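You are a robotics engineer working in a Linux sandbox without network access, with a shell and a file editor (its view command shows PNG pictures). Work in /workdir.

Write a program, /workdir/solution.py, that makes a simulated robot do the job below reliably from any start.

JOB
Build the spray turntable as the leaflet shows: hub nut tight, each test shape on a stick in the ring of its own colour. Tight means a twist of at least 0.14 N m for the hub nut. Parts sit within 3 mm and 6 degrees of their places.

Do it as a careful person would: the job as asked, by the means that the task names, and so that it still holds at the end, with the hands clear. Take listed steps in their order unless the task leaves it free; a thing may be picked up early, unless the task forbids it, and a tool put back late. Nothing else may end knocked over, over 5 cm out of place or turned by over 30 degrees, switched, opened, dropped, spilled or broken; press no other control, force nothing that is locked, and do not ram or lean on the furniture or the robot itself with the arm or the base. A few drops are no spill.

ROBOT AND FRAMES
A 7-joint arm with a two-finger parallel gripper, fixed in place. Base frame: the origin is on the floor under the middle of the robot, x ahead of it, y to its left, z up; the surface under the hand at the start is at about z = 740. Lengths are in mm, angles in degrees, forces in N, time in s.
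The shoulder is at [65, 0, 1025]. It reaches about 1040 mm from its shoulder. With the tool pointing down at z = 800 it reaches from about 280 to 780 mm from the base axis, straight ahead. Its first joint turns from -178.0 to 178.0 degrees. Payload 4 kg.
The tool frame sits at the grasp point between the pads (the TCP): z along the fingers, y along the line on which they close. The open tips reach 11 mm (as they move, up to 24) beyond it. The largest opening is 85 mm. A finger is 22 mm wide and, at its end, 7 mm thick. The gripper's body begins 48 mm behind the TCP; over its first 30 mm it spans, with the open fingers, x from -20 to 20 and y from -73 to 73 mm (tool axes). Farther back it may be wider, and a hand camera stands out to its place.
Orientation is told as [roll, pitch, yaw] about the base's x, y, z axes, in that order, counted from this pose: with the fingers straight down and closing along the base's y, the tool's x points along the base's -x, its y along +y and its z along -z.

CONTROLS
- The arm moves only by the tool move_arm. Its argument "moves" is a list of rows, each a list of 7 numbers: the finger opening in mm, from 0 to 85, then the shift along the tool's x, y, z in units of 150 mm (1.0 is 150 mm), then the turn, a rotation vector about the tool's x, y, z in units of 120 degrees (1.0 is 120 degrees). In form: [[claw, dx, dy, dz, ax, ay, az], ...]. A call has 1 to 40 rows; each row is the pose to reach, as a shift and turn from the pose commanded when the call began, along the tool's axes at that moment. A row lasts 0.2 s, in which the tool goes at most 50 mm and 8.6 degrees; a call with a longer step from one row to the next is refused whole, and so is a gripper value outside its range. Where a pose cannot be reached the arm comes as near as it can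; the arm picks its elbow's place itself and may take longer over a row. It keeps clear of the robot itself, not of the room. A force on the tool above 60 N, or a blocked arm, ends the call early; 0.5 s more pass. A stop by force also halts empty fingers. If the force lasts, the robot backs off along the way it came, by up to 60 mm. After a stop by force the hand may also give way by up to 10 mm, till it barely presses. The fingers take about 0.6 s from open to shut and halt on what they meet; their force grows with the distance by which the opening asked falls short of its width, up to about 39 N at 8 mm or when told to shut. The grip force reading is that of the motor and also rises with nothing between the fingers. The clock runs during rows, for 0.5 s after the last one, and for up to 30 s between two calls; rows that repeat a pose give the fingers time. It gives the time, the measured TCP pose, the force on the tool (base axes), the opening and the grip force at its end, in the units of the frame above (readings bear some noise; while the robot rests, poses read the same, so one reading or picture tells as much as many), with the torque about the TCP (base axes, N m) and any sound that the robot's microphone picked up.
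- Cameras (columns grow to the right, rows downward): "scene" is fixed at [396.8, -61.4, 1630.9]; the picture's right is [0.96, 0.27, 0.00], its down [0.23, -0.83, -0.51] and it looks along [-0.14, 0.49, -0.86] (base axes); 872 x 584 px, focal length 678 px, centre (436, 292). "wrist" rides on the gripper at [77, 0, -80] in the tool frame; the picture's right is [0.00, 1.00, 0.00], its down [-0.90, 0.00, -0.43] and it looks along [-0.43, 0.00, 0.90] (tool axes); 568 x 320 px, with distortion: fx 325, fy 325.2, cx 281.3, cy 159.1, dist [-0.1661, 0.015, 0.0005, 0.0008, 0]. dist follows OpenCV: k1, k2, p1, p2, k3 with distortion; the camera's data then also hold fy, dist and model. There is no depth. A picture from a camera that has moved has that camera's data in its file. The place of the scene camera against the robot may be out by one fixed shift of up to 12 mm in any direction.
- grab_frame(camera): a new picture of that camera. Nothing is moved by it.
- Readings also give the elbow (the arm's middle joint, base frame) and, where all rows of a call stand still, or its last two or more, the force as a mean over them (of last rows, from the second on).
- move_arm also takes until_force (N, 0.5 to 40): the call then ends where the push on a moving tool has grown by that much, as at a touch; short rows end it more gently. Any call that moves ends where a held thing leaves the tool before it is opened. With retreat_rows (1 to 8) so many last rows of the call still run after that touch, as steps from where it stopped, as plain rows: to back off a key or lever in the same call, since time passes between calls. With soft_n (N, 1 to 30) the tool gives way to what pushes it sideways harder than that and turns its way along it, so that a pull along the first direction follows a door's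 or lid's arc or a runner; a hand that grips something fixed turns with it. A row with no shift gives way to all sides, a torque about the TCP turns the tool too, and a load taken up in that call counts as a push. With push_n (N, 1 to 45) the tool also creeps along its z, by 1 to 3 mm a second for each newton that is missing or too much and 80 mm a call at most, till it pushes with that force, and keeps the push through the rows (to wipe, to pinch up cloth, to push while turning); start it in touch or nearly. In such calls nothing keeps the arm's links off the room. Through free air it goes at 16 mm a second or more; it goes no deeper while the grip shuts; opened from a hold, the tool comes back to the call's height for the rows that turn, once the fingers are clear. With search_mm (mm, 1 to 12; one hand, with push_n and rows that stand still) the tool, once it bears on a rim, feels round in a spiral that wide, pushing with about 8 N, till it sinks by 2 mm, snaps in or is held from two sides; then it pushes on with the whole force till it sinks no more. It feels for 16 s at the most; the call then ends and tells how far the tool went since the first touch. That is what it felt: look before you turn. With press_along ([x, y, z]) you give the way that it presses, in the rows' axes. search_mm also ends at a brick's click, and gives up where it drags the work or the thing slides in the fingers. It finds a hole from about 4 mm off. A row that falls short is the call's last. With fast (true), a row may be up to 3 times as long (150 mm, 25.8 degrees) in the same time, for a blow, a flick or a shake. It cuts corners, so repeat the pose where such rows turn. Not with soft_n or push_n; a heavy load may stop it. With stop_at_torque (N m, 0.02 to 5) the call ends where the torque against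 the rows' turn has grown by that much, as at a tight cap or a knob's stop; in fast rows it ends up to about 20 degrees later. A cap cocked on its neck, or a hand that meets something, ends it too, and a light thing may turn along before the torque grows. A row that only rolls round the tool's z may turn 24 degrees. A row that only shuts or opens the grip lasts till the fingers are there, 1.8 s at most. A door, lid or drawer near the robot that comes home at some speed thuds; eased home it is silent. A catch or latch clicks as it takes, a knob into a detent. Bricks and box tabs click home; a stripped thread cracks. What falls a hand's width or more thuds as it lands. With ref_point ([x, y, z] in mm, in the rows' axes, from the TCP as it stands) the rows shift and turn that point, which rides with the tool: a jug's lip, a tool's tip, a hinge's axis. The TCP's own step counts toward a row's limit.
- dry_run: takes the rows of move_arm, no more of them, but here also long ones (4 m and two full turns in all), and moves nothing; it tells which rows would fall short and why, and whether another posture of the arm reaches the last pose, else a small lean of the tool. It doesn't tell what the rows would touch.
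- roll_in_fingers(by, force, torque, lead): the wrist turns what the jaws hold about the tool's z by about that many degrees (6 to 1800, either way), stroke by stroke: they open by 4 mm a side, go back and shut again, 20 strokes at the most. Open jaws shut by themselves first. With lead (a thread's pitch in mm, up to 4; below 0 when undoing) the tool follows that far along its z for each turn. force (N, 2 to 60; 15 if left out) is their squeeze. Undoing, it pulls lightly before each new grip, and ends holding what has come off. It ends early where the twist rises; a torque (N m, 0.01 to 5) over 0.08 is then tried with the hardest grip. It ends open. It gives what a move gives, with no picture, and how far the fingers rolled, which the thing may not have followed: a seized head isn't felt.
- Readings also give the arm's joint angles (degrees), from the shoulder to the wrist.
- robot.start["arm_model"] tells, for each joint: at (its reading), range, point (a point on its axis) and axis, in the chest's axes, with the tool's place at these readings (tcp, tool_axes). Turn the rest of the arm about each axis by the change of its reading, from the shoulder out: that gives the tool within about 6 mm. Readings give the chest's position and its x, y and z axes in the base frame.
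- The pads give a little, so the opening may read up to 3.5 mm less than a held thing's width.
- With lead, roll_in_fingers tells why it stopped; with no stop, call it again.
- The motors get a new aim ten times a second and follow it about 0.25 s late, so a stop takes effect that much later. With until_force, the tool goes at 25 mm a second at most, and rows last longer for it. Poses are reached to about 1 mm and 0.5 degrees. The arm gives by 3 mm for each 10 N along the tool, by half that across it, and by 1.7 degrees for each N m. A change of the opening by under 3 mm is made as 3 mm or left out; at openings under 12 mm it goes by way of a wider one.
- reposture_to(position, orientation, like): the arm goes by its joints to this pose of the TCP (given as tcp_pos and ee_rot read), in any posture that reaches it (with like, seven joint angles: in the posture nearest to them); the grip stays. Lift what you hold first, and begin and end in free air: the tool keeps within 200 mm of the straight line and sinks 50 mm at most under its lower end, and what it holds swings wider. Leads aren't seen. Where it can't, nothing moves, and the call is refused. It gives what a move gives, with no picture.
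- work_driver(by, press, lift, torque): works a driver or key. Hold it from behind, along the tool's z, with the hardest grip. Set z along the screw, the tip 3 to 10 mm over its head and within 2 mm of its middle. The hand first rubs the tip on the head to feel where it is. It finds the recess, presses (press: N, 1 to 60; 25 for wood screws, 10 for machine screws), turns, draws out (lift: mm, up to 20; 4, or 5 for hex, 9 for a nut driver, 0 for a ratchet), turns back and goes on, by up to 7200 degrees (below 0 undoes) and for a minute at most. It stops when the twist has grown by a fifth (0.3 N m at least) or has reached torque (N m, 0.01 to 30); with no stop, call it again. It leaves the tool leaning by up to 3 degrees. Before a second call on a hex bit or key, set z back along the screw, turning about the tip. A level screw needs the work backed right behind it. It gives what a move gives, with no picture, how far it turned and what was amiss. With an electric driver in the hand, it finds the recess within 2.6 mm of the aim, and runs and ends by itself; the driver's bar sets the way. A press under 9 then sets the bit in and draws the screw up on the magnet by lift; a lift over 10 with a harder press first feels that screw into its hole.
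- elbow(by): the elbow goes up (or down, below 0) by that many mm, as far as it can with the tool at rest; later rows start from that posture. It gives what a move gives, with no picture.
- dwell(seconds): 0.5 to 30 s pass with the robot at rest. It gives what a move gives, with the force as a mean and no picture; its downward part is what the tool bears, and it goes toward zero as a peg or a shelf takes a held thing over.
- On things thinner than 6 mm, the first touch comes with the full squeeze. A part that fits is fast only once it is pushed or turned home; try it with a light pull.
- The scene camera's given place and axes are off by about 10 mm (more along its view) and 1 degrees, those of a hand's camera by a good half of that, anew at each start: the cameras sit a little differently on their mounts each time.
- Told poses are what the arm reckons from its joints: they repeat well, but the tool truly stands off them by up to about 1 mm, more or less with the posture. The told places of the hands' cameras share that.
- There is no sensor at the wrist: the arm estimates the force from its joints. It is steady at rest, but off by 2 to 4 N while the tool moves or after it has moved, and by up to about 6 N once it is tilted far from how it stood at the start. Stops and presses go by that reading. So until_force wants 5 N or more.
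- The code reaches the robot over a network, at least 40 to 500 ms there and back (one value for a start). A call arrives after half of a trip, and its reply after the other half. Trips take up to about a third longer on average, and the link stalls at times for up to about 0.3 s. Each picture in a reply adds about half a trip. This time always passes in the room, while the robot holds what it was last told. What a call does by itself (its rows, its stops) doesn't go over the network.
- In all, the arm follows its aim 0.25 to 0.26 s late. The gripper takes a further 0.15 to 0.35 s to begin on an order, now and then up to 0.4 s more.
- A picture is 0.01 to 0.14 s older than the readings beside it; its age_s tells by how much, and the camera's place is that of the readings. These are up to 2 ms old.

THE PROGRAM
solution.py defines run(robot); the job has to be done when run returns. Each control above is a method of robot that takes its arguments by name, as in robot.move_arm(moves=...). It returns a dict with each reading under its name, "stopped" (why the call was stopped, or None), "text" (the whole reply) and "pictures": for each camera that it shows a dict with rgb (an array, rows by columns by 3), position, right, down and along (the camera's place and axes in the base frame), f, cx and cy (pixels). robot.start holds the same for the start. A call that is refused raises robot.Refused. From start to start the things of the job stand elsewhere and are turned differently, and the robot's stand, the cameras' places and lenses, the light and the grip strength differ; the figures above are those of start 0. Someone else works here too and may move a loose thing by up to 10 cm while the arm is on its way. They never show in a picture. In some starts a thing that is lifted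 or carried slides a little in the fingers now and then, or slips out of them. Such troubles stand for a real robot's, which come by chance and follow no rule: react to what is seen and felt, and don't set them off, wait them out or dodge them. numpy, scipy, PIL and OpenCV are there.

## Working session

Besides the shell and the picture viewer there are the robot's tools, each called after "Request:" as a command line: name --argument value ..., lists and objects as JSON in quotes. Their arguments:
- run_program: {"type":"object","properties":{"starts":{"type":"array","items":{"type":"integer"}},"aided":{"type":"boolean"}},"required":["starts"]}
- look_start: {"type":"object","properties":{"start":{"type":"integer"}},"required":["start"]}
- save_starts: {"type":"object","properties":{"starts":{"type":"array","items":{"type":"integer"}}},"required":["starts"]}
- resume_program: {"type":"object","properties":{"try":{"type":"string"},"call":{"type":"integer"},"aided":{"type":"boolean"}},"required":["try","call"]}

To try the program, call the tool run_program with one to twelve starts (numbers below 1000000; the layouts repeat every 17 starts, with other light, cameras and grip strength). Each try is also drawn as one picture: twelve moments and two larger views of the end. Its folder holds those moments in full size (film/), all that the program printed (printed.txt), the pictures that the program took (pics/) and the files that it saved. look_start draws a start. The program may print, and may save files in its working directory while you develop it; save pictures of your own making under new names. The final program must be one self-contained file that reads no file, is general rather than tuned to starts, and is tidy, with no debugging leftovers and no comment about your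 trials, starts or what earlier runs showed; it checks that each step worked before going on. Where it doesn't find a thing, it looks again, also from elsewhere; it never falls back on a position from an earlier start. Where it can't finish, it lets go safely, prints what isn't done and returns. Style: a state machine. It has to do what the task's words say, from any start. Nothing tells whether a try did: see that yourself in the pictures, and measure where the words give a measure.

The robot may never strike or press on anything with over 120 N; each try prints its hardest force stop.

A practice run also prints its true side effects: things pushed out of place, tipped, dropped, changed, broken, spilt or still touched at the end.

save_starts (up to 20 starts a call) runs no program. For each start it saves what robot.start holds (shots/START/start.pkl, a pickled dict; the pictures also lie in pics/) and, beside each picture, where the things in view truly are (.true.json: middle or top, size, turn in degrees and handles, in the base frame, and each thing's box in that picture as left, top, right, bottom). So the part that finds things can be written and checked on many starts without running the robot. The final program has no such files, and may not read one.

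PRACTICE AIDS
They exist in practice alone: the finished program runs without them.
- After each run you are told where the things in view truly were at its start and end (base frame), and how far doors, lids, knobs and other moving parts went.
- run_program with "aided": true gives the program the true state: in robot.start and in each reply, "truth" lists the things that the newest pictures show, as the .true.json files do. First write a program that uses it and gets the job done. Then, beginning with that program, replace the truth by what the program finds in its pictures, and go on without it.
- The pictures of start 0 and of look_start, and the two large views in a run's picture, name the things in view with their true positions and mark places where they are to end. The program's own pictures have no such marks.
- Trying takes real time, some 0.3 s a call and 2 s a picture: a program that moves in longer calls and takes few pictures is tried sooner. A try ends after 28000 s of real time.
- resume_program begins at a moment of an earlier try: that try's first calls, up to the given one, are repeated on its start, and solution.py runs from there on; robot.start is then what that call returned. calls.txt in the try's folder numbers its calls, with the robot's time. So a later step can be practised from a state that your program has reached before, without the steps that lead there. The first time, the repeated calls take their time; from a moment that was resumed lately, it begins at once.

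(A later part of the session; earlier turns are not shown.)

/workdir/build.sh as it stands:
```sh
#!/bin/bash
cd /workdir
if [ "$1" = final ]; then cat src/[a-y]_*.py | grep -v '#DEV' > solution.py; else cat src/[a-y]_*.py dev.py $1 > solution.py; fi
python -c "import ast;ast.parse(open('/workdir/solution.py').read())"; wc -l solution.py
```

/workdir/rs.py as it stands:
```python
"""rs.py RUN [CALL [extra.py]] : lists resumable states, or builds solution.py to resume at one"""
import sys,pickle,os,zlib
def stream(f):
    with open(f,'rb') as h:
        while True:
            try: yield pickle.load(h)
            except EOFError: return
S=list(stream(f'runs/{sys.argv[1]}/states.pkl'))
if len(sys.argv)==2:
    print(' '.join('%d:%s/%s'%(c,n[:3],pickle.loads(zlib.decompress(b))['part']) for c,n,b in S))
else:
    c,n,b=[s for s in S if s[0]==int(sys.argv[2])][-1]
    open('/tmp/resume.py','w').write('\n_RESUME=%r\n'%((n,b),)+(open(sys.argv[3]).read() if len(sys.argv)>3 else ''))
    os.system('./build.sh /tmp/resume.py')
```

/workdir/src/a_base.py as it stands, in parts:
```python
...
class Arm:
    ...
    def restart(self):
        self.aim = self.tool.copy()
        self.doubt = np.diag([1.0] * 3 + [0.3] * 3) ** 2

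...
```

```bash
cd /workdir && for s in 38 28 19 21 29 3; do echo == $s; grep -v "^\[" runs/045_start$s/log.txt | cut -c1-200; done; python rs.py 044_start40 517
```

```text
== 38
  elbow [-31.1, 36.4, -53.7, 82.0, 29.5, 76.3, 155.9] > [-18.2, 29.4, -28.4, 82.5, 14.2, 71.6, 168.4] 2.1 [0.1 0.3 0.2] None
  REPOSTURE [-0.3, 16.6, 0.4, 84.1, -0.2, 79.2, 0.5] None
  elbow [-3.8, 61.5, -42.2, 50.3, 0.7, 77.4, 92.2] > [10.1, 55.9, -0.8, 50.6, -34.2, 83.3, 108.7] 2.4999999999999964 [-0.1  0.1  0.3] None
  elbow [75.5, 66.3, 67.7, 52.6, -23.3, 80.4, -79.3] > [57.1, 55.6, 8.5, 51.1, 28.1, 81.2, -105.6] 3.1000000000000014 [ 0.3 -0.2  0.4] None
  stock cam [-0.6 -2.9 -2.1 -0.2  0.1 -0.2] foot [607.7 350.1 745.7] leaflet [100.9 259.   -5.7] missing []
real 160 s
== 28
  elbow [123.5, -43.6, 81.1, 91.8, 43.2, 94.8, 138.8] > [135.6, -16.9, 129.4, 91.5, 13.3, 77.9, 172.2] 3.0 [-0.1  0.1  0.1] None
  REPOSTURE [-1.8, 16.8, 1.9, 83.9, -0.3, 79.4, 0.5] None
  elbow [19.7, 48.9, -38.5, 72.7, 29.7, 68.0, 57.8] > [30.2, 44.2, -16.1, 73.3, 11.7, 63.9, 70.0] 2.0 [0.  0.  0.3] None
  elbow [-5.1, 50.3, -35.3, 72.5, -9.5, 67.9, 100.7] > [1.6, 47.1, -20.7, 72.9, -21.1, 70.0, 108.9] 1.7000000000000028 [-0.2  0.2  0. ] None
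  elbow [89.5, 55.8, 59.7, 74.9, -11.0, 68.1, -84.7] > [66.4, 45.0, 9.1, 73.6, 29.5, 72.5, -114.1] 2.8999999999999986 [ 0.3 -0.1  0.7] None
  stock cam [ 4.   4.7  3.1 -0.1 -0.4  0.1] foot [507.3 350.2 745.8] leaflet [105.  218.   -5.8] missing []
real 170 s
== 19
  elbow [1.4, 21.1, 37.9, 86.7, -13.1, 76.7, -142.2] > [-10.7, 19.3, 20.1, 86.3, -6.7, 75.6, -148.6] 1.9 [0.1 0.  0.2] None
  elbow [14.2, 57.9, -41.6, 54.3, 34.8, 77.9, 60.4] > [20.8, 53.9, -22.3, 54.8, 18.2, 74.0, 68.5] 1.7999999999999972 [-0.6  0.7 -0.5] None
  elbow [-9.5, 59.3, -40.7, 54.7, -1.5, 75.7, 93.5] > [-1.1, 54.6, -16.6, 55.6, -22.1, 77.9, 104.7] 2.0 [-0.4  0.  -0.5] None
  elbow [71.6, 61.4, 57.5, 57.8, -12.7, 76.0, -84.3] > [56.0, 53.3, 14.1, 56.7, 24.3, 78.0, -105.3] 2.6000000000000014 [ 0.4 -0.4  0.5] None
  stock cam [ -5.8  -4.8 -10.2  -0.6   0.4   0.5] foot [607.7 300.2 745.8] leaflet [-105.5  256.8   -5.8] missing []
real 159 s
== 21
  elbow [21.4, 62.8, -42.5, 42.6, 37.0, 83.6, 63.1] > [29.1, 58.3, -14.1, 43.1, 12.0, 79.4, 73.0] 2.1000000000000014 [0.  0.2 0.2] None
  elbow [66.2, 61.2, 40.1, 46.4, 1.1, 80.6, -91.6] > [61.0, 58.9, 23.1, 46.1, 15.8, 81.5, -98.5] 1.7000000000000028 [ 0.1 -0.2  0.3] None
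  stock cam [-3.3  6.1 -2.1  0.  -0.  -0.3] foot [607.8 349.4 745.7] leaflet [ 93.6 260.3  -5.7] missing []
real 157 s
== 29
  elbow [-29.0, 34.4, -52.1, 78.7, 26.9, 79.7, 157.1] > [-13.9, 27.4, -23.3, 79.3, 10.8, 75.5, 170.2] 2.7 [0.  0.1 0.1] None
  REPOSTURE [0.0, 16.8, -0.6, 83.9, 0.1, 79.5, 0.0] None
  elbow [-7.5, 61.0, -42.4, 51.3, 1.1, 77.1, 91.9] > [6.6, 54.9, -1.0, 52.4, -33.8, 82.2, 109.3] 3.1999999999999957 [-0.2  0.   0.2] None
  elbow [73.2, 66.2, 68.5, 54.3, -23.6, 79.6, -78.8] > [57.8, 55.2, 17.9, 53.2, 20.9, 78.8, -102.6] 3.5 [0.1 0.1 0.9] None
  stock cam [ 1.8  6.5  4.4 -0.   0.2 -0.6] foot [608.2 299.7 745.7] leaflet [-100.7  224.4   -5.7] missing []
real 168 s
== 3
  elbow [-38.4, 25.4, -82.2, 87.5, 25.2, 88.9, 136.5] > [-28.8, 14.7, -58.0, 87.7, 12.5, 84.5, 150.5] 2.0 [0.  0.1 0.1] None
  elbow [43.7, 55.0, -47.5, 65.1, 38.5, 74.4, 54.9] > [60.0, 47.0, -8.2, 66.1, 6.0, 67.0, 74.4] 2.299999999999997 [-0.1  0.   0.2] None
  elbow [109.3, 56.2, 53.6, 67.8, -7.1, 70.7, -87.6] > [92.9, 48.6, 14.7, 66.8, 24.8, 73.7, -108.8] 2.3000000000000043 [ 0.2  0.  -0.2] None
  stock cam [-5.   3.4  3.2  0.2 -0.   0.4] foot [324.  535.8 745.9] leaflet [-67.8 256.8  -5.9] missing []
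real 155 s
1903 solution.py
```

Request:
resume_program --try "044_start40" --call 517 --aided true

```text
start 40: the program ran to its end; ended at 1695 s after 1 calls; force stops 0; side effects: t yellow is still touched; picture: runs/046_start40/film.png
truly, at the start (base frame, mm): thrust bearing middle [219.0, 524.0, 752.0], turned -57.0 degrees; platter middle [193.0, 876.0, 764.0], turned 57.0 degrees; washer middle [103.0, 647.0, 755.0], turned -45.0 degrees; holding stick middle [548.0, 495.0, 785.0], turned -45.0 degrees; test shape middle [614.0, 245.0, 763.0], turned 87.0 degrees; holding stick middle [587.0, 456.0, 785.0], turned -45.0 degrees; test shape middle [595.0, 369.0, 763.0], turned 18.0 degrees; holding stick middle [626.0, 418.0, 785.0], turned -45.0 degrees; test shape middle [773.0, 345.0, 757.0], turned -149.0 degrees; holding stick middle [665.0, 379.0, 785.0], turned -45.0 degrees; test shape middle [492.0, 485.0, 763.0], turned 133.0 degrees; hub nut middle [177.0, 657.0, 754.0], turned 5.0 degrees; turntable board middle [352.0, 564.0, 750.0], turned -45.0 degrees; turntable foot middle [359.0, 571.0, 786.0], turned -45.0 degrees; ink middle [766.0, 278.0, 777.0], turned -45.0 degrees
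truly, at the end (base frame, mm): platter middle [360.0, 571.0, 793.0], turned -48.0 degrees; washer middle [359.0, 571.0, 814.0], turned 171.0 degrees; holding stick middle [420.0, 567.0, 820.0], turned -32.0 degrees; test shape middle [295.0, 575.0, 860.0], turned -93.0 degrees; holding stick middle [362.0, 634.0, 817.0], turned -35.0 degrees; test shape middle [347.0, 511.0, 917.0], turned -3.0 degrees; holding stick middle [296.0, 575.0, 815.0], turned -4.0 degrees; test shape middle [419.0, 568.0, 864.0], turned 87.0 degrees; holding stick middle [355.0, 509.0, 818.0], turned -18.0 degrees; test shape middle [360.0, 634.0, 862.0], turned 177.0 degrees; hub nut middle [359.0, 571.0, 824.0], turned -9.0 degrees; turntable foot middle [359.0, 571.0, 786.0], turned -45.0 degrees; turntable board middle [352.0, 564.0, 750.0], turned -45.0 degrees; turntable leaflet middle [640.0, 756.0, 873.0], turned -41.0 degrees
Traceback (most recent call last):
  File "solution.py", line 1895, in run
    _run(_Counted(robot))
    ~~~~^^^^^^^^^^^^^^^^^
  File "solution.py", line 1815, in run
    Job(robot).run()
    ~~~~~~~~~~~~~~^^
  File "solution.py", line 1357, in run
    state = state()
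  File "solution.py", line 1631, in carry
    require(abs(arm.width - self.held_width) < 1.5, "it has slipped in the fingers")
                ~~~~~~~~~~^~~~~~~~~~~~~~~~~
TypeError: unsupported operand type(s) for -: 'float' and 'NoneType'
```

```bash
cd /workdir && cat > /tmp/z.py <<'E'

_un0 = dev_unpack
def dev_unpack(job, blob):
    _un0(job, blob); job.held_width = job.held_width or job.arm.width
E
python rs.py 044_start40 517 /tmp/z.py
```

```text
1907 solution.py
```

Request:
resume_program --try "044_start40" --call 517 --aided true

```text
start 40: the program ran to its end; ended at 1789 s after 29 calls; force stops 0; side effects: none; picture: runs/047_start40/film.png
truly, at the start (base frame, mm): thrust bearing middle [219.0, 524.0, 752.0], turned -57.0 degrees; platter middle [193.0, 876.0, 764.0], turned 57.0 degrees; washer middle [103.0, 647.0, 755.0], turned -45.0 degrees; holding stick middle [548.0, 495.0, 785.0], turned -45.0 degrees; test shape middle [614.0, 245.0, 763.0], turned 87.0 degrees; holding stick middle [587.0, 456.0, 785.0], turned -45.0 degrees; test shape middle [595.0, 369.0, 763.0], turned 18.0 degrees; holding stick middle [626.0, 418.0, 785.0], turned -45.0 degrees; test shape middle [773.0, 345.0, 757.0], turned -149.0 degrees; holding stick middle [665.0, 379.0, 785.0], turned -45.0 degrees; test shape middle [492.0, 485.0, 763.0], turned 133.0 degrees; hub nut middle [177.0, 657.0, 754.0], turned 5.0 degrees; turntable board middle [352.0, 564.0, 750.0], turned -45.0 degrees; turntable foot middle [359.0, 571.0, 786.0], turned -45.0 degrees; ink middle [766.0, 278.0, 777.0], turned -45.0 degrees
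truly, at the end (base frame, mm): platter middle [360.0, 571.0, 793.0], turned -48.0 degrees; holding stick middle [420.0, 567.0, 820.0], turned -32.0 degrees; test shape middle [294.0, 575.0, 859.0], turned -93.0 degrees; holding stick middle [362.0, 634.0, 817.0], turned -35.0 degrees; test shape middle [352.0, 510.0, 862.0], turned -3.0 degrees; holding stick middle [296.0, 575.0, 815.0], turned -3.0 degrees; test shape middle [419.0, 568.0, 864.0], turned 87.0 degrees; holding stick middle [354.0, 510.0, 818.0], turned -16.0 degrees; test shape middle [360.0, 634.0, 862.0], turned 177.0 degrees; hub nut middle [359.0, 571.0, 824.0], turned -9.0 degrees; turntable foot middle [359.0, 571.0, 786.0], turned -45.0 degrees; turntable board middle [352.0, 564.0, 750.0], turned -45.0 degrees; turntable leaflet middle [640.0, 756.0, 873.0], turned -41.0 degrees
The turntable is built.
```

```bash
cd /workdir && cut -c1-200 runs/047_start40/log.txt | head -40; cat runs/047_start40/printed.txt
```

```text
[1690] CARRY yellow shape  (view 0)
  hand sag -0.1 ag 0.81>0.84 w 34.0 err [ 0.5 -0.3 -0.9] tilt 2 yaw -3.0 mine 2
  carrier 0.93 113
[1694] INSERT yellow shape  (view 1)
  insert [0. 0. 0.] left 0.0 [-4.0, 2.1, -0.9] [0.  0.3 0. ]
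[1700] STRAIGHTEN yellow shape  (view 1)
[1705] BALANCE yellow shape  (view 1)
[1707] RELEASE yellow shape  (view 1)
[1714] INSPECT yellow shape  (view 1)
  measure platter [359.9 571.2 793. ] tilt 2.4 yaw -48.5 0.96 0.99 0.97 err [-0.1  0.2  0. ] tilt 2 yaw -48.0
  measure yellow shape [352.8 510.1 862.1] tilt 3.0 yaw -3.1 0.96 0.89 0.93 err [0.8 0.1 0.1] tilt 3 yaw -3.0
  seat yellow shape True [-0.6  0.6  0.7] [ 0.2 -0.6  0.3]
  measure green shape [419.2 567.8 864.5] tilt 4.0 yaw 87.9 0.87 0.97 0.73 err [ 0.2 -0.2  0.5] tilt 2 yaw 87.0
  seat green shape True [0.2 0.1 0.6] [-1.7 -0.1  1.3]
  measure blue shape [360.2 634.  861.6] tilt 2.5 yaw 177.1 0.84 0.90 0.93 err [ 0.2  0.  -0.4] tilt 2 yaw 177.0
  seat blue shape True [-0.6  0.7  0.3] [-1.  -0.1  0.5]
  measure red shape [294.8 575.5 859.4] tilt 0.6 yaw -93.3 0.92 0.87 0.95 err [0.8 0.5 0.4] tilt 2 yaw -93.0
  seat red shape True [-0.5  0.3  0.7] [-1.8 -0.2  0.1]
[1738] CHOOSE yellow shape  (view 4)
[1738] REVIEW yellow shape  (view 4)
  measure platter [359.8 571.  793.2] tilt 2.3 yaw -48.6 0.95 0.99 0.98 err [-0.2  0.   0.2] tilt 2 yaw -48.0
  measure green shape [419.1 567.7 864.4] tilt 3.6 yaw 87.5 0.68 0.95 0.75 err [ 0.1 -0.3  0.4] tilt 2 yaw 87.0
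  seat green shape True [ 0.  -0.2  0.5] [-1.4 -0.4  1.1]
  measure blue shape [360.5 633.9 861.8] tilt 3.1 yaw 176.8 0.91 0.88 0.83 err [ 0.5 -0.1 -0.2] tilt 2 yaw 177.0
  seat blue shape True [-0.7  0.2  0.9] [ 2.1 -0.5  0.3]
  measure red shape [294.8 575.3 859.4] tilt 0.9 yaw -93.4 0.93 0.88 0.81 err [0.8 0.3 0.4] tilt 2 yaw -93.0
  seat red shape True [-0.7 -0.4  0.2] [-1.9 -0.4  0.2]
  measure yellow shape [352.6 510.1 862.3] tilt 3.0 yaw -3.2 0.79 0.97 0.97 err [0.6 0.1 0.3] tilt 3 yaw -3.0
  seat yellow shape True [-0.7  0.2  0.3] [-0.7 -0.5  0.4]
[1782] FINISH yellow shape  (view 7)
real 76 s
The turntable is built.
```

```bash
cd /workdir && sed -n 515,521p runs/044_start40/calls.txt; cat > /tmp/z.py <<'E'

_un0 = dev_unpack
def dev_unpack(job, blob):
    _un0(job, blob); job.held_width = 34.0; job.arm.restart()
E
python rs.py 044_start40 517 /tmp/z.py
```

```text
515 1686.0 s move_arm
516 1688.3 s move_arm
517 1690.3 s move_arm
518 1694.5 s move_arm
519 1695.0 s grab_frame
520 1696.6 s move_arm
521 1699.4 s move_arm
1907 solution.py
```

Request:
resume_program --try "044_start40" --call 518 --aided true

```text
start 40: the program ran to its end; ended at 1892 s after 62 calls; force stops 0; side effects: none; picture: runs/048_start40/film.png
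truly, at the start (base frame, mm): thrust bearing middle [219.0, 524.0, 752.0], turned -57.0 degrees; platter middle [193.0, 876.0, 764.0], turned 57.0 degrees; washer middle [103.0, 647.0, 755.0], turned -45.0 degrees; holding stick middle [548.0, 495.0, 785.0], turned -45.0 degrees; test shape middle [614.0, 245.0, 763.0], turned 87.0 degrees; holding stick middle [587.0, 456.0, 785.0], turned -45.0 degrees; test shape middle [595.0, 369.0, 763.0], turned 18.0 degrees; holding stick middle [626.0, 418.0, 785.0], turned -45.0 degrees; test shape middle [773.0, 345.0, 757.0], turned -149.0 degrees; holding stick middle [665.0, 379.0, 785.0], turned -45.0 degrees; test shape middle [492.0, 485.0, 763.0], turned 133.0 degrees; hub nut middle [177.0, 657.0, 754.0], turned 5.0 degrees; turntable board middle [352.0, 564.0, 750.0], turned -45.0 degrees; turntable foot middle [359.0, 571.0, 786.0], turned -45.0 degrees; ink middle [766.0, 278.0, 777.0], turned -45.0 degrees
truly, at the end (base frame, mm): platter middle [360.0, 571.0, 793.0], turned -49.0 degrees; holding stick middle [420.0, 567.0, 820.0], turned -32.0 degrees; test shape middle [294.0, 575.0, 859.0], turned -93.0 degrees; holding stick middle [362.0, 634.0, 817.0], turned -35.0 degrees; test shape middle [351.0, 510.0, 862.0], turned -3.0 degrees; holding stick middle [296.0, 575.0, 815.0], turned -4.0 degrees; test shape middle [419.0, 568.0, 864.0], turned 87.0 degrees; holding stick middle [354.0, 510.0, 818.0], turned -18.0 degrees; test shape middle [360.0, 634.0, 862.0], turned 177.0 degrees; hub nut middle [359.0, 571.0, 824.0], turned -9.0 degrees; turntable foot middle [359.0, 571.0, 786.0], turned -45.0 degrees; turntable board middle [352.0, 564.0, 750.0], turned -45.0 degrees; turntable leaflet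 middle [640.0, 756.0, 873.0], turned -41.0 degrees
The turntable is built.
```

```bash
cd /workdir && cut -c1-200 runs/048_start40/log.txt | head -32; cat runs/048_start40/printed.txt; cat src/b_view.py; df -h /workdir | tail -1
```

```text
[1694] CARRY yellow shape  (view 0)
  hand sag -0.1 ag 0.78>0.83 w 34.0 err [ 0.7  0.5 -0.6] tilt 2 yaw -3.0 mine 2
  carrier 0.98 111
[1697] INSERT yellow shape  (view 1)
  insert [0. 0. 0.] left 0.0 [-2.7, 2.5, -0.3] [-0.4  0.7 -0.3]
[1702] STRAIGHTEN yellow shape  (view 1)
[1707] BALANCE yellow shape  (view 1)
[1710] RELEASE yellow shape  (view 1)
[1717] INSPECT yellow shape  (view 1)
  measure platter [359.9 571.2 793.2] tilt 2.4 yaw -48.5 0.97 0.99 0.98 err [-0.1  0.2  0.2] tilt 2 yaw -48.0
  measure yellow shape [350.2 510.4 862.2] tilt 5.9 yaw -3.3 0.97 0.84 0.95 err [0.2 0.4 0.2] tilt 6 yaw -3.0
  seat yellow shape False [-3.1  0.8  0.5] [-0.6 -3.5  0.2]
  measure green shape [419.2 567.9 864.6] tilt 4.1 yaw 87.8 0.86 0.98 0.72 err [ 0.2 -0.1  0.6] tilt 2 yaw 87.0
  seat green shape True [0.3 0.1 0.5] [-1.7 -0.3  1.2]
  measure blue shape [360.3 634.  861.7] tilt 2.9 yaw 177.0 0.86 0.90 0.95 err [ 0.3 -0.  -0.3] tilt 2 yaw 177.0
  seat blue shape True [-0.5  0.6  0.3] [-1.8 -0.1  0.4]
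  measure red shape [294.8 575.4 859.6] tilt 0.9 yaw -93.4 0.93 0.88 0.96 err [0.8 0.4 0.6] tilt 2 yaw -93.0
  seat red shape True [-0.4  0.1  0.7] [-1.6 -0.2  0.1]
[1740] CHOOSE yellow shape  (view 4)
[1740] EXAMINE yellow shape  (view 4)
  measure yellow shape [350.4 510.6 861.9] tilt 6.0 yaw -3.3 0.87 0.79 0.95 err [ 0.4  0.6 -0.1] tilt 6 yaw -3.0
[1765] PLAN_STEP yellow shape  (view 7)
  plan seat w 34 lean 2 > 3 hold [ 0.  0. -0.]
[1765] PICK yellow shape  (view 7)
  measure yellow shape [350.3 510.5 862. ] tilt 5.9 yaw -3.7 0.86 0.76 0.96 0.74 err [ 0.3  0.5 -0. ] tilt 6 yaw -3.0
  width 34.0
[1778] STRAIGHTEN yellow shape  (view 8)
[1784] BALANCE yellow shape  (view 8)
[1786] RELEASE yellow shape  (view 8)
[1794] INSPECT yellow shape  (view 8)
  measure platter [359.9 571.2 793.1] tilt 2.2 yaw -48.5 0.98 0.99 0.98 err [-0.1  0.2  0.1] tilt 2 yaw -49.0
  measure yellow shape [351.4 510.3 862.1] tilt 4.8 yaw -3.6 0.98 0.85 0.96 err [0.4 0.3 0.1] tilt 5 yaw -3.0
The turntable is built.


# ---------------------------------------------------------------- pictures

WRIST_CAMERA = np.array([[0, -0.9027, -0.4303, 77], [1, 0, 0, 0], [0, -0.4303, 0.9027, -80], [0, 0, 0, 1.0]])
BOARD_COLOUR = np.array([152.0, 132.0, 105.0])
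CELL = 1.5


@dataclass
class Camera:
    """What has been learnt about a camera: its error on the mount and the gains that make its colours standard."""
    name: str
    error: np.ndarray = field(default_factory=lambda: np.zeros(6))
    gains: np.ndarray = field(default_factory=lambda: np.ones(3))


class View:
    """One picture with the geometry of its camera."""

    def __init__(self, camera, picture, tool, width):
        self.camera, self.raw, self.width = camera, picture["rgb"], width
        self.matrix = np.array([[picture["f"], 0, picture["cx"]], [0, picture.get("fy", picture["f"]), picture["cy"]], [0, 0, 1]])
        self.distortion = np.array(picture.get("dist", np.zeros(5)), float)
        self.told = shift(picture["position"])
        self.told[:3, :3] = Rotation.from_matrix(np.array([picture[k] for k in ("right", "down", "along")]).T).as_matrix()
        self.tool = tool
        if camera.name == "wrist":
            self.tool = moved_to(self.told @ inv(WRIST_CAMERA), spot(tool))
            self.told = self.tool @ WRIST_CAMERA
        self.refresh()

    def aim(self, error):
        self.pose = self.told @ shift(error[:3]) @ turn(error[3:])

    def refresh(self):
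        self.aim(self.camera.error)
        self.rgb = (self.raw * self.camera.gains).astype(np.float32)
        self.smooth = cv2.GaussianBlur(self.rgb, (0, 0), 0.7)
        self.hide([])

    def hide(self, solids):
        """Leaves the fingers and these convex solids out of what the picture shows."""
        if self.camera.name == "wrist":
            solids = solids + [put(self.tool, np.clip(box(*ends, 20), (-99, -99, -60), 99)) for ends in finger_boxes(self.width)]
        self.clear = np.ones(self.raw.shape[:2], np.uint8)
        for solid in solids:
            if ((solid - spot(self.pose)) @ self.pose[:3, 2]).min() > 0:
                cv2.fillConvexPoly(self.clear, cv2.convexHull(np.int32(self.pixels(solid))), 0)
        self.clear = cv2.erode(self.clear, np.ones((5, 5)))

    def pixels(self, points):
        q = (points - spot(self.pose)) @ self.pose[:3, :3]
        q = q[..., :2] / np.maximum(q[..., 2:], 1e-3)
        q = q / np.maximum(norm(q) / 1.45, 1)[..., None]
        x, y, rr = q[..., 0], q[..., 1], (q * q).sum(-1)
        k1, k2, p1, p2, k3 = self.distortion
        gain = 1 + rr * (k1 + rr * (k2 + rr * k3))
        q = np.stack([x * gain + 2 * p1 * x * y + p2 * (rr + 2 * x * x), y * gain + 2 * p2 * x * y + p1 * (rr + 2 * y * y)], -1)
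        return q * np.diag(self.matrix)[:2] + self.matrix[:2, 2]

    def shows(self, pixels):
        return map_coordinates(self.clear, [pixels[..., 1], pixels[..., 0]], order=0) > 0

    def sample(self, points):
        """The colours where a grid of points appears, and which of the points are in sight."""
        pixels = self.pixels(points).astype(np.float32)
        return (cv2.remap(self.rgb, pixels, None, cv2.INTER_LINEAR, borderMode=cv2.BORDER_REPLICATE),
                cv2.remap(self.clear, pixels, None, cv2.INTER_NEAREST) > 0)

    def plan(self, z):
        """The picture as a map of the level z: its points, their colours, and how steeply each is seen."""
        distance = (self.pose[2, 3] - z) / -self.pose[2, 2]
        half = np.full(2, min(1.1 * distance, 450))
        points = level_grid(shift(put(self.pose, distance * Z)), -half, half, z, CELL)
        rgb, seen = self.sample(points)
        return points, rgb, seen * unit(spot(self.pose) - points)[..., 2]


def level_grid(frame, low, high, z, cell):
    """A level grid of points over a rectangle in the frame's x and y."""
    u, v = np.meshgrid(np.arange(low[0], high[0], cell), np.arange(low[1], high[1], cell))
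    points = put(frame, np.dstack([u, v, 0 * u]))
    points[..., 2] = z
    return points


def smear(image, kernel):
    return cv2.filter2D(np.float32(image), -1, np.float32(kernel), borderType=cv2.BORDER_CONSTANT)


def offsets(reach, cell):
    """The offsets of a kernel's cells from its middle, as complex numbers."""
    steps = np.arange(-int(reach / cell), int(reach / cell) + 1) * cell
    return steps + 1j * steps[:, None]


def ring_mean(image, inner, outer, cell=CELL):
    radius = np.abs(offsets(outer, cell))
    kernel = (radius >= inner) & (radius <= outer)
    return smear(image, kernel / kernel.sum())


def roundness(rgb, radius):
    """The share of a circle about each cell that lies on edges which run along it."""
    slope = (cv2.Sobel(rgb, -1, 1, 0) + 1j * cv2.Sobel(rgb, -1, 0, 1)) / 8
    edges = (slope ** 2).sum(-1)
    edges /= np.abs(edges) + 40
    at = offsets(radius + 5, CELL)
    kernel = np.exp(-((np.abs(at) - radius) / 1.8) ** 2 + 2j * np.angle(at))
    return np.maximum(smear(edges.real, kernel.real) + smear(edges.imag, kernel.imag), 0) / np.abs(kernel).sum()


def best_turn(score, angles):
    """For each cell, the best of the scores at these angles, and that angle."""
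    scores = np.array([score(a) for a in angles], np.float32)
    return scores.max(0), np.array(angles)[scores.argmax(0)]


def patch_cue(mask, patch, reach, angles):
    """How well the mask fills a patch and leaves its border empty, and which way the patch then lies."""
    def score(a):
        at = offsets(reach, CELL) * np.exp(-1j * np.radians(a))
        inside = patch(at.real, at.imag, 0)
        border = patch(at.real, at.imag, 10) & ~inside
        return smear(mask, inside / inside.sum() - border / border.sum())

    return best_turn(score, angles)


def ramp(value, zero, one):
    return np.clip((value - zero) / (one - zero), 0, 1)


def warmth(rgb):
    return np.log((rgb[..., 0] + 4) / (rgb[..., 2] + 4))


def vividness(rgb):
    return np.ptp(rgb, axis=-1) / (rgb.max(-1) + 20)


def brown(rgb):
    share = (rgb[..., 1] - rgb[..., 2]) / np.maximum(rgb[..., 0] - rgb[..., 2], 1)
    return ramp(warmth(rgb), 0.15, 0.3) * ramp(warmth(rgb), 1.0, 0.8) * ramp(share, 0.05, 0.2) * ramp(share, 1.3, 1.1)


def grey(rgb):
    return ramp(vividness(rgb), 0.22, 0.14)


def painted(rgb, colour):
    """How surely each pixel has one of the four paints."""
    hue, spread, least = {"green": (135, 25, 0.25), "blue": (225, 18, 0.25), "red": (357, 12, 0.4), "yellow": (49, 8, 0.36)}[colour]
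    off = np.abs(wrap(cv2.cvtColor(rgb, cv2.COLOR_RGB2HSV)[..., 0] - hue))
    return ramp(off, 1.5 * spread, spread) * ramp(vividness(rgb), least - 0.05, least + 0.05)
/dev/vda        252G  5.6G   76G   7% /
```

```bash
cd /workdir && rm -rf runs/0[0-4]*/pics && cp -r src /tmp/src_048 && ./build.sh
```

```text
1901 solution.py
```

Request:
run_program --starts '[38,28,52,53,56,58,59,61,64,60]' --aided true

```text
start 38: the program ran to its end; ended at 1635 s after 560 calls; force stops 0; side effects: none; picture: runs/049_start38/film.png
truly, at the start (base frame, mm): thrust bearing middle [470.0, 644.0, 752.0], turned 109.0 degrees; platter middle [665.0, 723.0, 764.0], turned 88.0 degrees; washer middle [480.0, 585.0, 755.0], turned -90.0 degrees; holding stick middle [688.0, 163.0, 785.0], turned -90.0 degrees; test shape middle [627.0, -23.0, 763.0], turned 38.0 degrees; holding stick middle [688.0, 108.0, 785.0], turned -90.0 degrees; test shape middle [588.0, 81.0, 763.0], turned -174.0 degrees; holding stick middle [688.0, 53.0, 785.0], turned -90.0 degrees; test shape middle [629.0, 174.0, 763.0], turned -64.0 degrees; holding stick middle [688.0, -2.0, 785.0], turned -90.0 degrees; test shape middle [766.0, 78.0, 763.0], turned 26.0 degrees; hub nut middle [552.0, 485.0, 754.0], turned -110.0 degrees; ink middle [688.0, -145.0, 777.0], turned -90.0 degrees; thinner middle [693.0, -215.0, 777.0], turned -90.0 degrees; fixative middle [758.0, -180.0, 777.0], turned -90.0 degrees; folded white t-shirt middle [553.0, -359.0, 771.0], turned -89.0 degrees
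truly, at the end (base frame, mm): platter middle [608.0, 350.0, 793.0], turned -83.0 degrees; washer middle [608.0, 351.0, 814.0], turned 106.0 degrees; holding stick middle [656.0, 313.0, 820.0], turned -61.0 degrees; test shape middle [556.0, 389.0, 859.0], turned -128.0 degrees; holding stick middle [645.0, 400.0, 818.0], turned -66.0 degrees; test shape middle [566.0, 303.0, 862.0], turned -38.0 degrees; holding stick middle [558.0, 389.0, 815.0], turned -52.0 degrees; test shape middle [654.0, 314.0, 865.0], turned 52.0 degrees; holding stick middle [569.0, 302.0, 817.0], turned -50.0 degrees; test shape middle [643.0, 401.0, 862.0], turned 142.0 degrees; hub nut middle [608.0, 350.0, 824.0], turned -119.0 degrees; turntable board middle [598.0, 350.0, 750.0], turned -90.0 degrees; turntable leaflet middle [952.0, 262.0, 873.0], turned -95.0 degrees
truly, parts that move: brown carton right top flap turns from 90 (shut) to 0 (open) degrees: -0 at the start, -0 to -0 on the way, -0 at the end
thrust bearing: it has slipped in the fingers
The turntable is built.

start 28: the program ran to its end; ended at 1519 s after 514 calls; force stops 0; side effects: none; picture: runs/049_start28/film.png
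truly, at the start (base frame, mm): thrust bearing middle [319.0, 439.0, 751.0], turned 2.0 degrees; platter middle [535.0, 539.0, 764.0], turned -97.0 degrees; washer middle [380.0, 585.0, 755.0], turned -90.0 degrees; holding stick middle [588.0, 163.0, 785.0], turned -90.0 degrees; test shape middle [650.0, 199.0, 763.0], turned 33.0 degrees; holding stick middle [588.0, 108.0, 785.0], turned -90.0 degrees; test shape middle [401.0, 219.0, 763.0], turned 88.0 degrees; holding stick middle [588.0, 53.0, 785.0], turned -90.0 degrees; test shape middle [473.0, -67.0, 763.0], turned 67.0 degrees; holding stick middle [588.0, -2.0, 785.0], turned -90.0 degrees; test shape middle [424.0, 65.0, 763.0], turned -75.0 degrees; hub nut middle [364.0, 715.0, 754.0], turned 98.0 degrees; ink middle [588.0, -145.0, 777.0], turned -90.0 degrees; thinner middle [593.0, -215.0, 777.0], turned -90.0 degrees; fixative middle [658.0, -180.0, 777.0], turned -90.0 degrees; folded white t-shirt middle [453.0, -360.0, 771.0], turned -89.0 degrees
truly, at the end (base frame, mm): platter middle [508.0, 350.0, 793.0], turned -95.0 degrees; washer middle [508.0, 349.0, 814.0], turned 169.0 degrees; holding stick middle [547.0, 304.0, 820.0], turned -75.0 degrees; test shape middle [466.0, 400.0, 859.0], turned -139.0 degrees; holding stick middle [554.0, 391.0, 817.0], turned -105.0 degrees; test shape middle [459.0, 313.0, 862.0], turned -49.0 degrees; holding stick middle [467.0, 398.0, 815.0], turned -49.0 degrees; test shape middle [547.0, 306.0, 864.0], turned 40.0 degrees; holding stick middle [460.0, 311.0, 818.0], turned -50.0 degrees; test shape middle [553.0, 393.0, 862.0], turned 130.0 degrees; hub nut middle [508.0, 350.0, 824.0], turned 79.0 degrees; turntable board middle [498.0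, 350.0, 750.0], turned -90.0 degrees; turntable leaflet middle [810.0, 310.0, 873.0], turned -90.0 degrees
truly, parts that move: brown carton right wall turns from 90 (shut) to 0 (open) degrees: 2 at the start, 2 to 2 on the way, 2 at the end; brown carton back bottom flap turns from 90 (shut) to 0 (open) degrees: 0 at the start, 0 to 0 on the way, 0 at the end
stick for the blue ring: the arm was stopped on its way
The turntable is built.

start 52: the program ran to its end; ended at 1925 s after 695 calls; force stops 0; side effects: none; picture: runs/049_start52/film.png
truly, at the start (base frame, mm): thrust bearing middle [2.0, 483.0, 752.0], turned 165.0 degrees; platter middle [4.0, 763.0, 764.0], turned -35.0 degrees; washer middle [-110.0, 647.0, 755.0], turned -45.0 degrees; holding stick middle [336.0, 495.0, 785.0], turned -45.0 degrees; test shape middle [404.0, 583.0, 757.0], turned -31.0 degrees; holding stick middle [375.0, 456.0, 785.0], turned -45.0 degrees; test shape middle [493.0, 297.0, 759.0], turned 165.0 degrees; holding stick middle [414.0, 418.0, 785.0], turned -45.0 degrees; test shape middle [298.0, 389.0, 763.0], turned 136.0 degrees; holding stick middle [453.0, 379.0, 785.0], turned -45.0 degrees; test shape middle [186.0, 416.0, 763.0], turned -109.0 degrees; hub nut middle [-28.0, 584.0, 754.0], turned -151.0 degrees; turntable foot middle [147.0, 571.0, 786.0], turned -45.0 degrees; turntable board middle [140.0, 564.0, 750.0], turned -45.0 degrees
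truly, at the end (base frame, mm): platter middle [148.0, 572.0, 793.0], turned -47.0 degrees; washer middle [147.0, 572.0, 814.0], turned -172.0 degrees; holding stick middle [209.0, 570.0, 820.0], turned -17.0 degrees; test shape middle [83.0, 574.0, 860.0], turned -92.0 degrees; holding stick middle [149.0, 634.0, 817.0], turned -18.0 degrees; test shape middle [142.0, 511.0, 862.0], turned -2.0 degrees; holding stick middle [85.0, 574.0, 815.0], turned -1.0 degrees; test shape middle [207.0, 570.0, 864.0], turned 88.0 degrees; holding stick middle [144.0, 510.0, 817.0], turned -2.0 degrees; test shape middle [147.0, 634.0, 862.0], turned 178.0 degrees; hub nut middle [148.0, 572.0, 824.0], turned 8.0 degrees; turntable foot middle [148.0, 572.0, 786.0], turned -45.0 degrees; turntable board middle [140.0, 565.0, 750.0], turned -45.0 degrees; turntable leaflet middle [284.0, 890.0, 873.0], turned -49.0 degrees
truly, parts that move: brown carton right wall turns from 90 (shut) to 0 (open) degrees: 2 at the start, 2 to 2 on the way, 2 at the end
platter: it does not go in
platter: it could not be lifted
yellow shape: the arm was stopped on its way
The turntable is built.

start 53: the program ran to its end; ended at 1681 s after 590 calls; force stops 0; side effects: none; picture: runs/049_start53/film.png
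truly, at the start (base frame, mm): thrust bearing middle [491.0, 676.0, 752.0], turned -160.0 degrees; platter middle [702.0, 638.0, 764.0], turned -164.0 degrees; washer middle [480.0, 535.0, 755.0], turned -90.0 degrees; holding stick middle [688.0, 113.0, 785.0], turned -90.0 degrees; test shape middle [773.0, 32.0, 763.0], turned 60.0 degrees; holding stick middle [688.0, 58.0, 785.0], turned -90.0 degrees; test shape middle [540.0, 11.0, 763.0], turned 115.0 degrees; holding stick middle [688.0, 3.0, 785.0], turned -90.0 degrees; test shape middle [490.0, -91.0, 763.0], turned -46.0 degrees; holding stick middle [688.0, -52.0, 785.0], turned -90.0 degrees; test shape middle [632.0, -119.0, 763.0], turned -11.0 degrees; hub nut middle [419.0, 311.0, 754.0], turned -109.0 degrees; turntable foot middle [608.0, 300.0, 786.0], turned -90.0 degrees; turntable board middle [598.0, 300.0, 750.0], turned -90.0 degrees
truly, at the end (base frame, mm): platter middle [608.0, 300.0, 793.0], turned -95.0 degrees; washer middle [609.0, 300.0, 814.0], turned 175.0 degrees; holding stick middle [648.0, 254.0, 820.0], turned -75.0 degrees; test shape middle [566.0, 350.0, 859.0], turned -139.0 degrees; holding stick middle [655.0, 341.0, 817.0], turned -68.0 degrees; test shape middle [559.0, 264.0, 862.0], turned -49.0 degrees; holding stick middle [567.0, 349.0, 815.0], turned -64.0 degrees; test shape middle [647.0, 256.0, 864.0], turned 41.0 degrees; holding stick middle [560.0, 262.0, 818.0], turned -55.0 degrees; test shape middle [654.0, 343.0, 862.0], turned 131.0 degrees; hub nut middle [608.0, 300.0, 824.0], turned -140.0 degrees; turntable foot middle [608.0, 300.0, 786.0], turned -90.0 degrees; turntable board middle [598.0, 300.0, 750.0], turned -90.0 degrees; turntable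 leaflet middle [949.0, 299.0, 873.0], turned -90.0 degrees
truly, parts that move: brown carton right bottom flap turns from 90 (shut) to 0 (open) degrees: -0 at the start, -0 to -0 on the way, -0 at the end; brown carton right wall turns from 90 (shut) to 0 (open) degrees: 2 at the start, 2 to 2 on the way, 2 at the end
The turntable is built.

start 56: the program ran to its end; ended at 1481 s after 522 calls; force stops 0; side effects: none; picture: runs/049_start56/film.png
truly, at the start (base frame, mm): thrust bearing middle [121.0, 579.0, 752.0], turned 0.0 degrees; platter middle [39.0, 776.0, 764.0], turned 137.0 degrees; washer middle [-4.0, 612.0, 755.0], turned -45.0 degrees; holding stick middle [442.0, 460.0, 785.0], turned -45.0 degrees; test shape middle [513.0, 178.0, 757.0], turned 127.0 degrees; holding stick middle [481.0, 421.0, 785.0], turned -45.0 degrees; test shape middle [476.0, 332.0, 763.0], turned -13.0 degrees; holding stick middle [520.0, 382.0, 785.0], turned -45.0 degrees; test shape middle [286.0, 404.0, 763.0], turned -123.0 degrees; holding stick middle [559.0, 343.0, 785.0], turned -45.0 degrees; test shape middle [361.0, 343.0, 763.0], turned 101.0 degrees; hub nut middle [-148.0, 694.0, 754.0], turned 156.0 degrees; turntable foot middle [253.0, 536.0, 786.0], turned -45.0 degrees; turntable board middle [246.0, 529.0, 750.0], turned -45.0 degrees
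truly, at the end (base frame, mm): platter middle [254.0, 536.0, 793.0], turned -46.0 degrees; washer middle [253.0, 536.0, 814.0], turned 167.0 degrees; holding stick middle [315.0, 535.0, 820.0], turned -14.0 degrees; test shape middle [189.0, 537.0, 860.0], turned -91.0 degrees; holding stick middle [254.0, 598.0, 817.0], turned -14.0 degrees; test shape middle [248.0, 474.0, 862.0], turned -1.0 degrees; holding stick middle [190.0, 537.0, 815.0], turned -13.0 degrees; test shape middle [313.0, 535.0, 864.0], turned 89.0 degrees; holding stick middle [250.0, 474.0, 817.0], turned -1.0 degrees; test shape middle [252.0, 598.0, 862.0], turned 179.0 degrees; hub nut middle [253.0, 536.0, 824.0], turned 122.0 degrees; turntable foot middle [253.0, 536.0, 786.0], turned -45.0 degrees; turntable board middle [246.0, 529.0, 750.0], turned -45.0 degrees; turntable leaflet middle [521.0, 768.0, 873.0], turned -47.0 degrees
truly, parts that move: brown carton right bottom flap turns from 90 (shut) to 0 (open) degrees: -0 at the start, -0 to -0 on the way, -0 at the end; brown carton right wall turns from 90 (shut) to 0 (open) degrees: 2 at the start, 2 to 2 on the way, 2 at the end
The turntable is built.

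start 58: the program ran to its end; ended at 1420 s after 465 calls; force stops 0; side effects: none; picture: runs/049_start58/film.png
truly, at the start (base frame, mm): thrust bearing middle [155.0, 504.0, 752.0], turned 150.0 degrees; platter middle [89.0, 829.0, 764.0], turned 50.0 degrees; washer middle [32.0, 647.0, 755.0], turned -45.0 degrees; holding stick middle [478.0, 495.0, 785.0], turned -45.0 degrees; test shape middle [544.0, 337.0, 763.0], turned -137.0 degrees; holding stick middle [517.0, 456.0, 785.0], turned -45.0 degrees; test shape middle [444.0, 372.0, 763.0], turned 127.0 degrees; holding stick middle [555.0, 418.0, 785.0], turned -45.0 degrees; test shape middle [354.0, 470.0, 763.0], turned 50.0 degrees; holding stick middle [594.0, 379.0, 785.0], turned -45.0 degrees; test shape middle [477.0, 219.0, 763.0], turned -62.0 degrees; hub nut middle [-42.0, 656.0, 754.0], turned -166.0 degrees; ink middle [695.0, 278.0, 777.0], turned -45.0 degrees; thinner middle [748.0, 232.0, 777.0], turned -45.0 degrees; fixative middle [769.0, 303.0, 777.0], turned -45.0 degrees; turntable board middle [281.0, 564.0, 750.0], turned -45.0 degrees
truly, at the end (base frame, mm): platter middle [289.0, 571.0, 793.0], turned -48.0 degrees; washer middle [289.0, 572.0, 814.0], turned 120.0 degrees; holding stick middle [350.0, 568.0, 820.0], turned -16.0 degrees; test shape middle [224.0, 574.0, 860.0], turned -93.0 degrees; holding stick middle [291.0, 633.0, 817.0], turned -19.0 degrees; test shape middle [282.0, 510.0, 862.0], turned -2.0 degrees; holding stick middle [226.0, 574.0, 815.0], turned -17.0 degrees; test shape middle [348.0, 569.0, 864.0], turned 88.0 degrees; holding stick middle [284.0, 509.0, 817.0], turned -2.0 degrees; test shape middle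 [289.0, 633.0, 862.0], turned 178.0 degrees; hub nut middle [289.0, 571.0, 824.0], turned 165.0 degrees; turntable board middle [281.0, 564.0, 750.0], turned -45.0 degrees
truly, parts that move: brown carton right bottom flap turns from 90 (shut) to 0 (open) degrees: -0 at the start, -0 to -0 on the way, -0 at the end
The turntable is built.

start 59: the program ran to its end; ended at 2308 s after 700 calls; force stops 0; side effects: none; picture: runs/049_start59/film.png
truly, at the start (base frame, mm): thrust bearing middle [37.0, 518.0, 752.0], turned 144.0 degrees; platter middle [-11.0, 790.0, 764.0], turned -20.0 degrees; washer middle [-110.0, 647.0, 755.0], turned -45.0 degrees; holding stick middle [336.0, 495.0, 785.0], turned -45.0 degrees; test shape middle [296.0, 363.0, 763.0], turned 142.0 degrees; holding stick middle [375.0, 456.0, 785.0], turned -45.0 degrees; test shape middle [402.0, 345.0, 763.0], turned 59.0 degrees; holding stick middle [414.0, 418.0, 785.0], turned -45.0 degrees; test shape middle [553.0, 382.0, 763.0], turned -73.0 degrees; holding stick middle [453.0, 379.0, 785.0], turned -45.0 degrees; test shape middle [451.0, 255.0, 757.0], turned 167.0 degrees; hub nut middle [-132.0, 575.0, 752.0], turned -33.0 degrees; turntable foot middle [147.0, 571.0, 786.0], turned -45.0 degrees; turntable board middle [140.0, 564.0, 750.0], turned -45.0 degrees
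truly, at the end (base frame, mm): platter middle [147.0, 571.0, 793.0], turned -51.0 degrees; washer middle [147.0, 572.0, 814.0], turned 133.0 degrees; holding stick middle [207.0, 565.0, 820.0], turned -34.0 degrees; test shape middle [82.0, 578.0, 860.0], turned -96.0 degrees; holding stick middle [153.0, 633.0, 817.0], turned -20.0 degrees; test shape middle [136.0, 510.0, 862.0], turned -6.0 degrees; holding stick middle [84.0, 578.0, 815.0], turned -46.0 degrees; test shape middle [205.0, 566.0, 864.0], turned 84.0 degrees; holding stick middle [139.0, 510.0, 818.0], turned -6.0 degrees; test shape middle [151.0, 634.0, 862.0], turned 174.0 degrees; hub nut middle [147.0, 571.0, 824.0], turned -92.0 degrees; turntable board middle [140.0, 564.0, 750.0], turned -45.0 degrees; turntable leaflet middle [412.0, 713.0, 873.0], turned -46.0 degrees
truly, parts that move: brown carton right wall turns from 90 (shut) to 0 (open) degrees: 2 at the start, 2 to 2 on the way, 2 at the end
stick for the red ring: the arm was stopped on its way
green shape: it has slipped in the fingers
The turntable is built.

start 61: the program ran to its end; ended at 1455 s after 446 calls; force stops 0; side effects: none; picture: runs/049_start61/film.png
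truly, at the start (base frame, mm): thrust bearing middle [265.0, 631.0, 752.0], turned 32.0 degrees; platter middle [111.0, 795.0, 764.0], turned 162.0 degrees; washer middle [67.0, 612.0, 755.0], turned -45.0 degrees; holding stick middle [513.0, 460.0, 785.0], turned -45.0 degrees; test shape middle [690.0, 372.0, 763.0], turned -81.0 degrees; holding stick middle [552.0, 421.0, 785.0], turned -45.0 degrees; test shape middle [640.0, 446.0, 763.0], turned 69.0 degrees; holding stick middle [591.0, 382.0, 785.0], turned -45.0 degrees; test shape middle [498.0, 277.0, 763.0], turned -106.0 degrees; holding stick middle [630.0, 343.0, 785.0], turned -45.0 degrees; test shape middle [531.0, 549.0, 763.0], turned -56.0 degrees; hub nut middle [16.0, 590.0, 754.0], turned 10.0 degrees; ink middle [730.0, 243.0, 777.0], turned -45.0 degrees; turntable board middle [317.0, 529.0, 750.0], turned -45.0 degrees; turntable foot middle [324.0, 536.0, 786.0], turned -45.0 degrees; thinner middle [783.0, 197.0, 777.0], turned -45.0 degrees
truly, at the end (base frame, mm): platter middle [324.0, 536.0, 793.0], turned -49.0 degrees; washer middle [323.0, 536.0, 814.0], turned -161.0 degrees; holding stick middle [385.0, 532.0, 820.0], turned -51.0 degrees; test shape middle [259.0, 541.0, 859.0], turned -94.0 degrees; holding stick middle [327.0, 598.0, 817.0], turned -19.0 degrees; test shape middle [316.0, 475.0, 862.0], turned -4.0 degrees; holding stick middle [261.0, 541.0, 815.0], turned -5.0 degrees; test shape middle [383.0, 532.0, 864.0], turned 86.0 degrees; holding stick middle [318.0, 474.0, 818.0], turned -22.0 degrees; test shape middle [326.0, 599.0, 862.0], turned 176.0 degrees; hub nut middle [324.0, 536.0, 824.0], turned -26.0 degrees; turntable board middle [317.0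, 529.0, 750.0], turned -45.0 degrees
truly, parts that move: brown carton right bottom flap turns from 90 (shut) to 0 (open) degrees: -0 at the start, -0 to -0 on the way, -0 at the end
The turntable is built.

start 64: the program ran to its end; ended at 1524 s after 516 calls; force stops 0; side effects: none; picture: runs/049_start64/film.png
truly, at the start (base frame, mm): thrust bearing middle [305.0, 349.0, 752.0], turned -22.0 degrees; platter middle [182.0, 731.0, 764.0], turned -154.0 degrees; washer middle [67.0, 612.0, 755.0], turned -45.0 degrees; holding stick middle [513.0, 460.0, 785.0], turned -45.0 degrees; test shape middle [650.0, 416.0, 763.0], turned -50.0 degrees; holding stick middle [552.0, 421.0, 785.0], turned -45.0 degrees; test shape middle [564.0, 508.0, 763.0], turned 17.0 degrees; holding stick middle [591.0, 382.0, 785.0], turned -45.0 degrees; test shape middle [442.0, 262.0, 763.0], turned -140.0 degrees; holding stick middle [630.0, 343.0, 785.0], turned -45.0 degrees; test shape middle [701.0, 345.0, 763.0], turned -47.0 degrees; hub nut middle [233.0, 478.0, 754.0], turned 130.0 degrees; turntable foot middle [324.0, 536.0, 786.0], turned -45.0 degrees; turntable board middle [317.0, 529.0, 750.0], turned -45.0 degrees
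truly, at the end (base frame, mm): platter middle [324.0, 536.0, 793.0], turned -49.0 degrees; washer middle [324.0, 537.0, 814.0], turned 117.0 degrees; holding stick middle [385.0, 531.0, 820.0], turned -32.0 degrees; test shape middle [259.0, 542.0, 859.0], turned -94.0 degrees; holding stick middle [328.0, 598.0, 817.0], turned -18.0 degrees; test shape middle [315.0, 475.0, 862.0], turned -4.0 degrees; holding stick middle [261.0, 541.0, 815.0], turned -3.0 degrees; test shape middle [383.0, 532.0, 864.0], turned 86.0 degrees; holding stick middle [317.0, 475.0, 818.0], turned -4.0 degrees; test shape middle [326.0, 599.0, 862.0], turned 176.0 degrees; hub nut middle [324.0, 536.0, 824.0], turned 72.0 degrees; turntable board middle [317.0, 529.0, 750.0], turned -45.0 degrees
truly, parts that move: brown carton right bottom flap turns from 90 (shut) to 0 (open) degrees: -0 at the start, -0 to -0 on the way, -0 at the end; brown carton right wall turns from 90 (shut) to 0 (open) degrees: 2 at the start, 2 to 2 on the way, 2 at the end
platter: it could not be lifted
The turntable is built.

start 60: the program ran to its end; ended at 2026 s after 637 calls; force stops 0; side effects: none; picture: runs/049_start60/film.png
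truly, at the start (base frame, mm): thrust bearing middle [255.0, 366.0, 752.0], turned 149.0 degrees; platter middle [144.0, 712.0, 764.0], turned 138.0 degrees; washer middle [32.0, 576.0, 755.0], turned -45.0 degrees; holding stick middle [478.0, 425.0, 785.0], turned -45.0 degrees; test shape middle [634.0, 364.0, 763.0], turned -52.0 degrees; holding stick middle [517.0, 386.0, 785.0], turned -45.0 degrees; test shape middle [453.0, 489.0, 763.0], turned 29.0 degrees; holding stick middle [555.0, 347.0, 785.0], turned -45.0 degrees; test shape middle [402.0, 389.0, 763.0], turned -28.0 degrees; holding stick middle [594.0, 308.0, 785.0], turned -45.0 degrees; test shape middle [580.0, 110.0, 754.0], turned -169.0 degrees; hub nut middle [-100.0, 640.0, 754.0], turned 158.0 degrees; ink middle [695.0, 207.0, 777.0], turned -45.0 degrees; thinner middle [748.0, 161.0, 777.0], turned -45.0 degrees; fixative middle [769.0, 232.0, 777.0], turned -45.0 degrees
truly, at the end (base frame, mm): platter middle [289.0, 501.0, 793.0], turned -49.0 degrees; washer middle [288.0, 500.0, 814.0], turned 120.0 degrees; holding stick middle [350.0, 496.0, 820.0], turned -15.0 degrees; test shape middle [224.0, 506.0, 859.0], turned -94.0 degrees; holding stick middle [293.0, 563.0, 817.0], turned -21.0 degrees; test shape middle [281.0, 439.0, 862.0], turned -4.0 degrees; holding stick middle [226.0, 506.0, 815.0], turned -3.0 degrees; test shape middle [348.0, 497.0, 864.0], turned 86.0 degrees; holding stick middle [283.0, 439.0, 818.0], turned -9.0 degrees; test shape middle [291.0, 563.0, 862.0], turned 176.0 degrees; hub nut middle [289.0, 501.0, 824.0], turned 121.0 degrees; turntable board middle [282.0, 494.0, 750.0], turned -45.0 degrees; turntable leaflet middle [575.0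, 677.0, 873.0], turned -47.0 degrees
truly, parts that move: brown carton right top flap turns from 90 (shut) to 0 (open) degrees: -0 at the start, -0 to -0 on the way, -0 at the end; brown carton right bottom flap turns from 90 (shut) to 0 (open) degrees: -0 at the start, -0 to -0 on the way, -0 at the end; brown carton right wall turns from 90 (shut) to 0 (open) degrees: 2 at the start, 2 to 2 on the way, 2 at the end
washer: the fingers did not get hold of it
The turntable is built.
```

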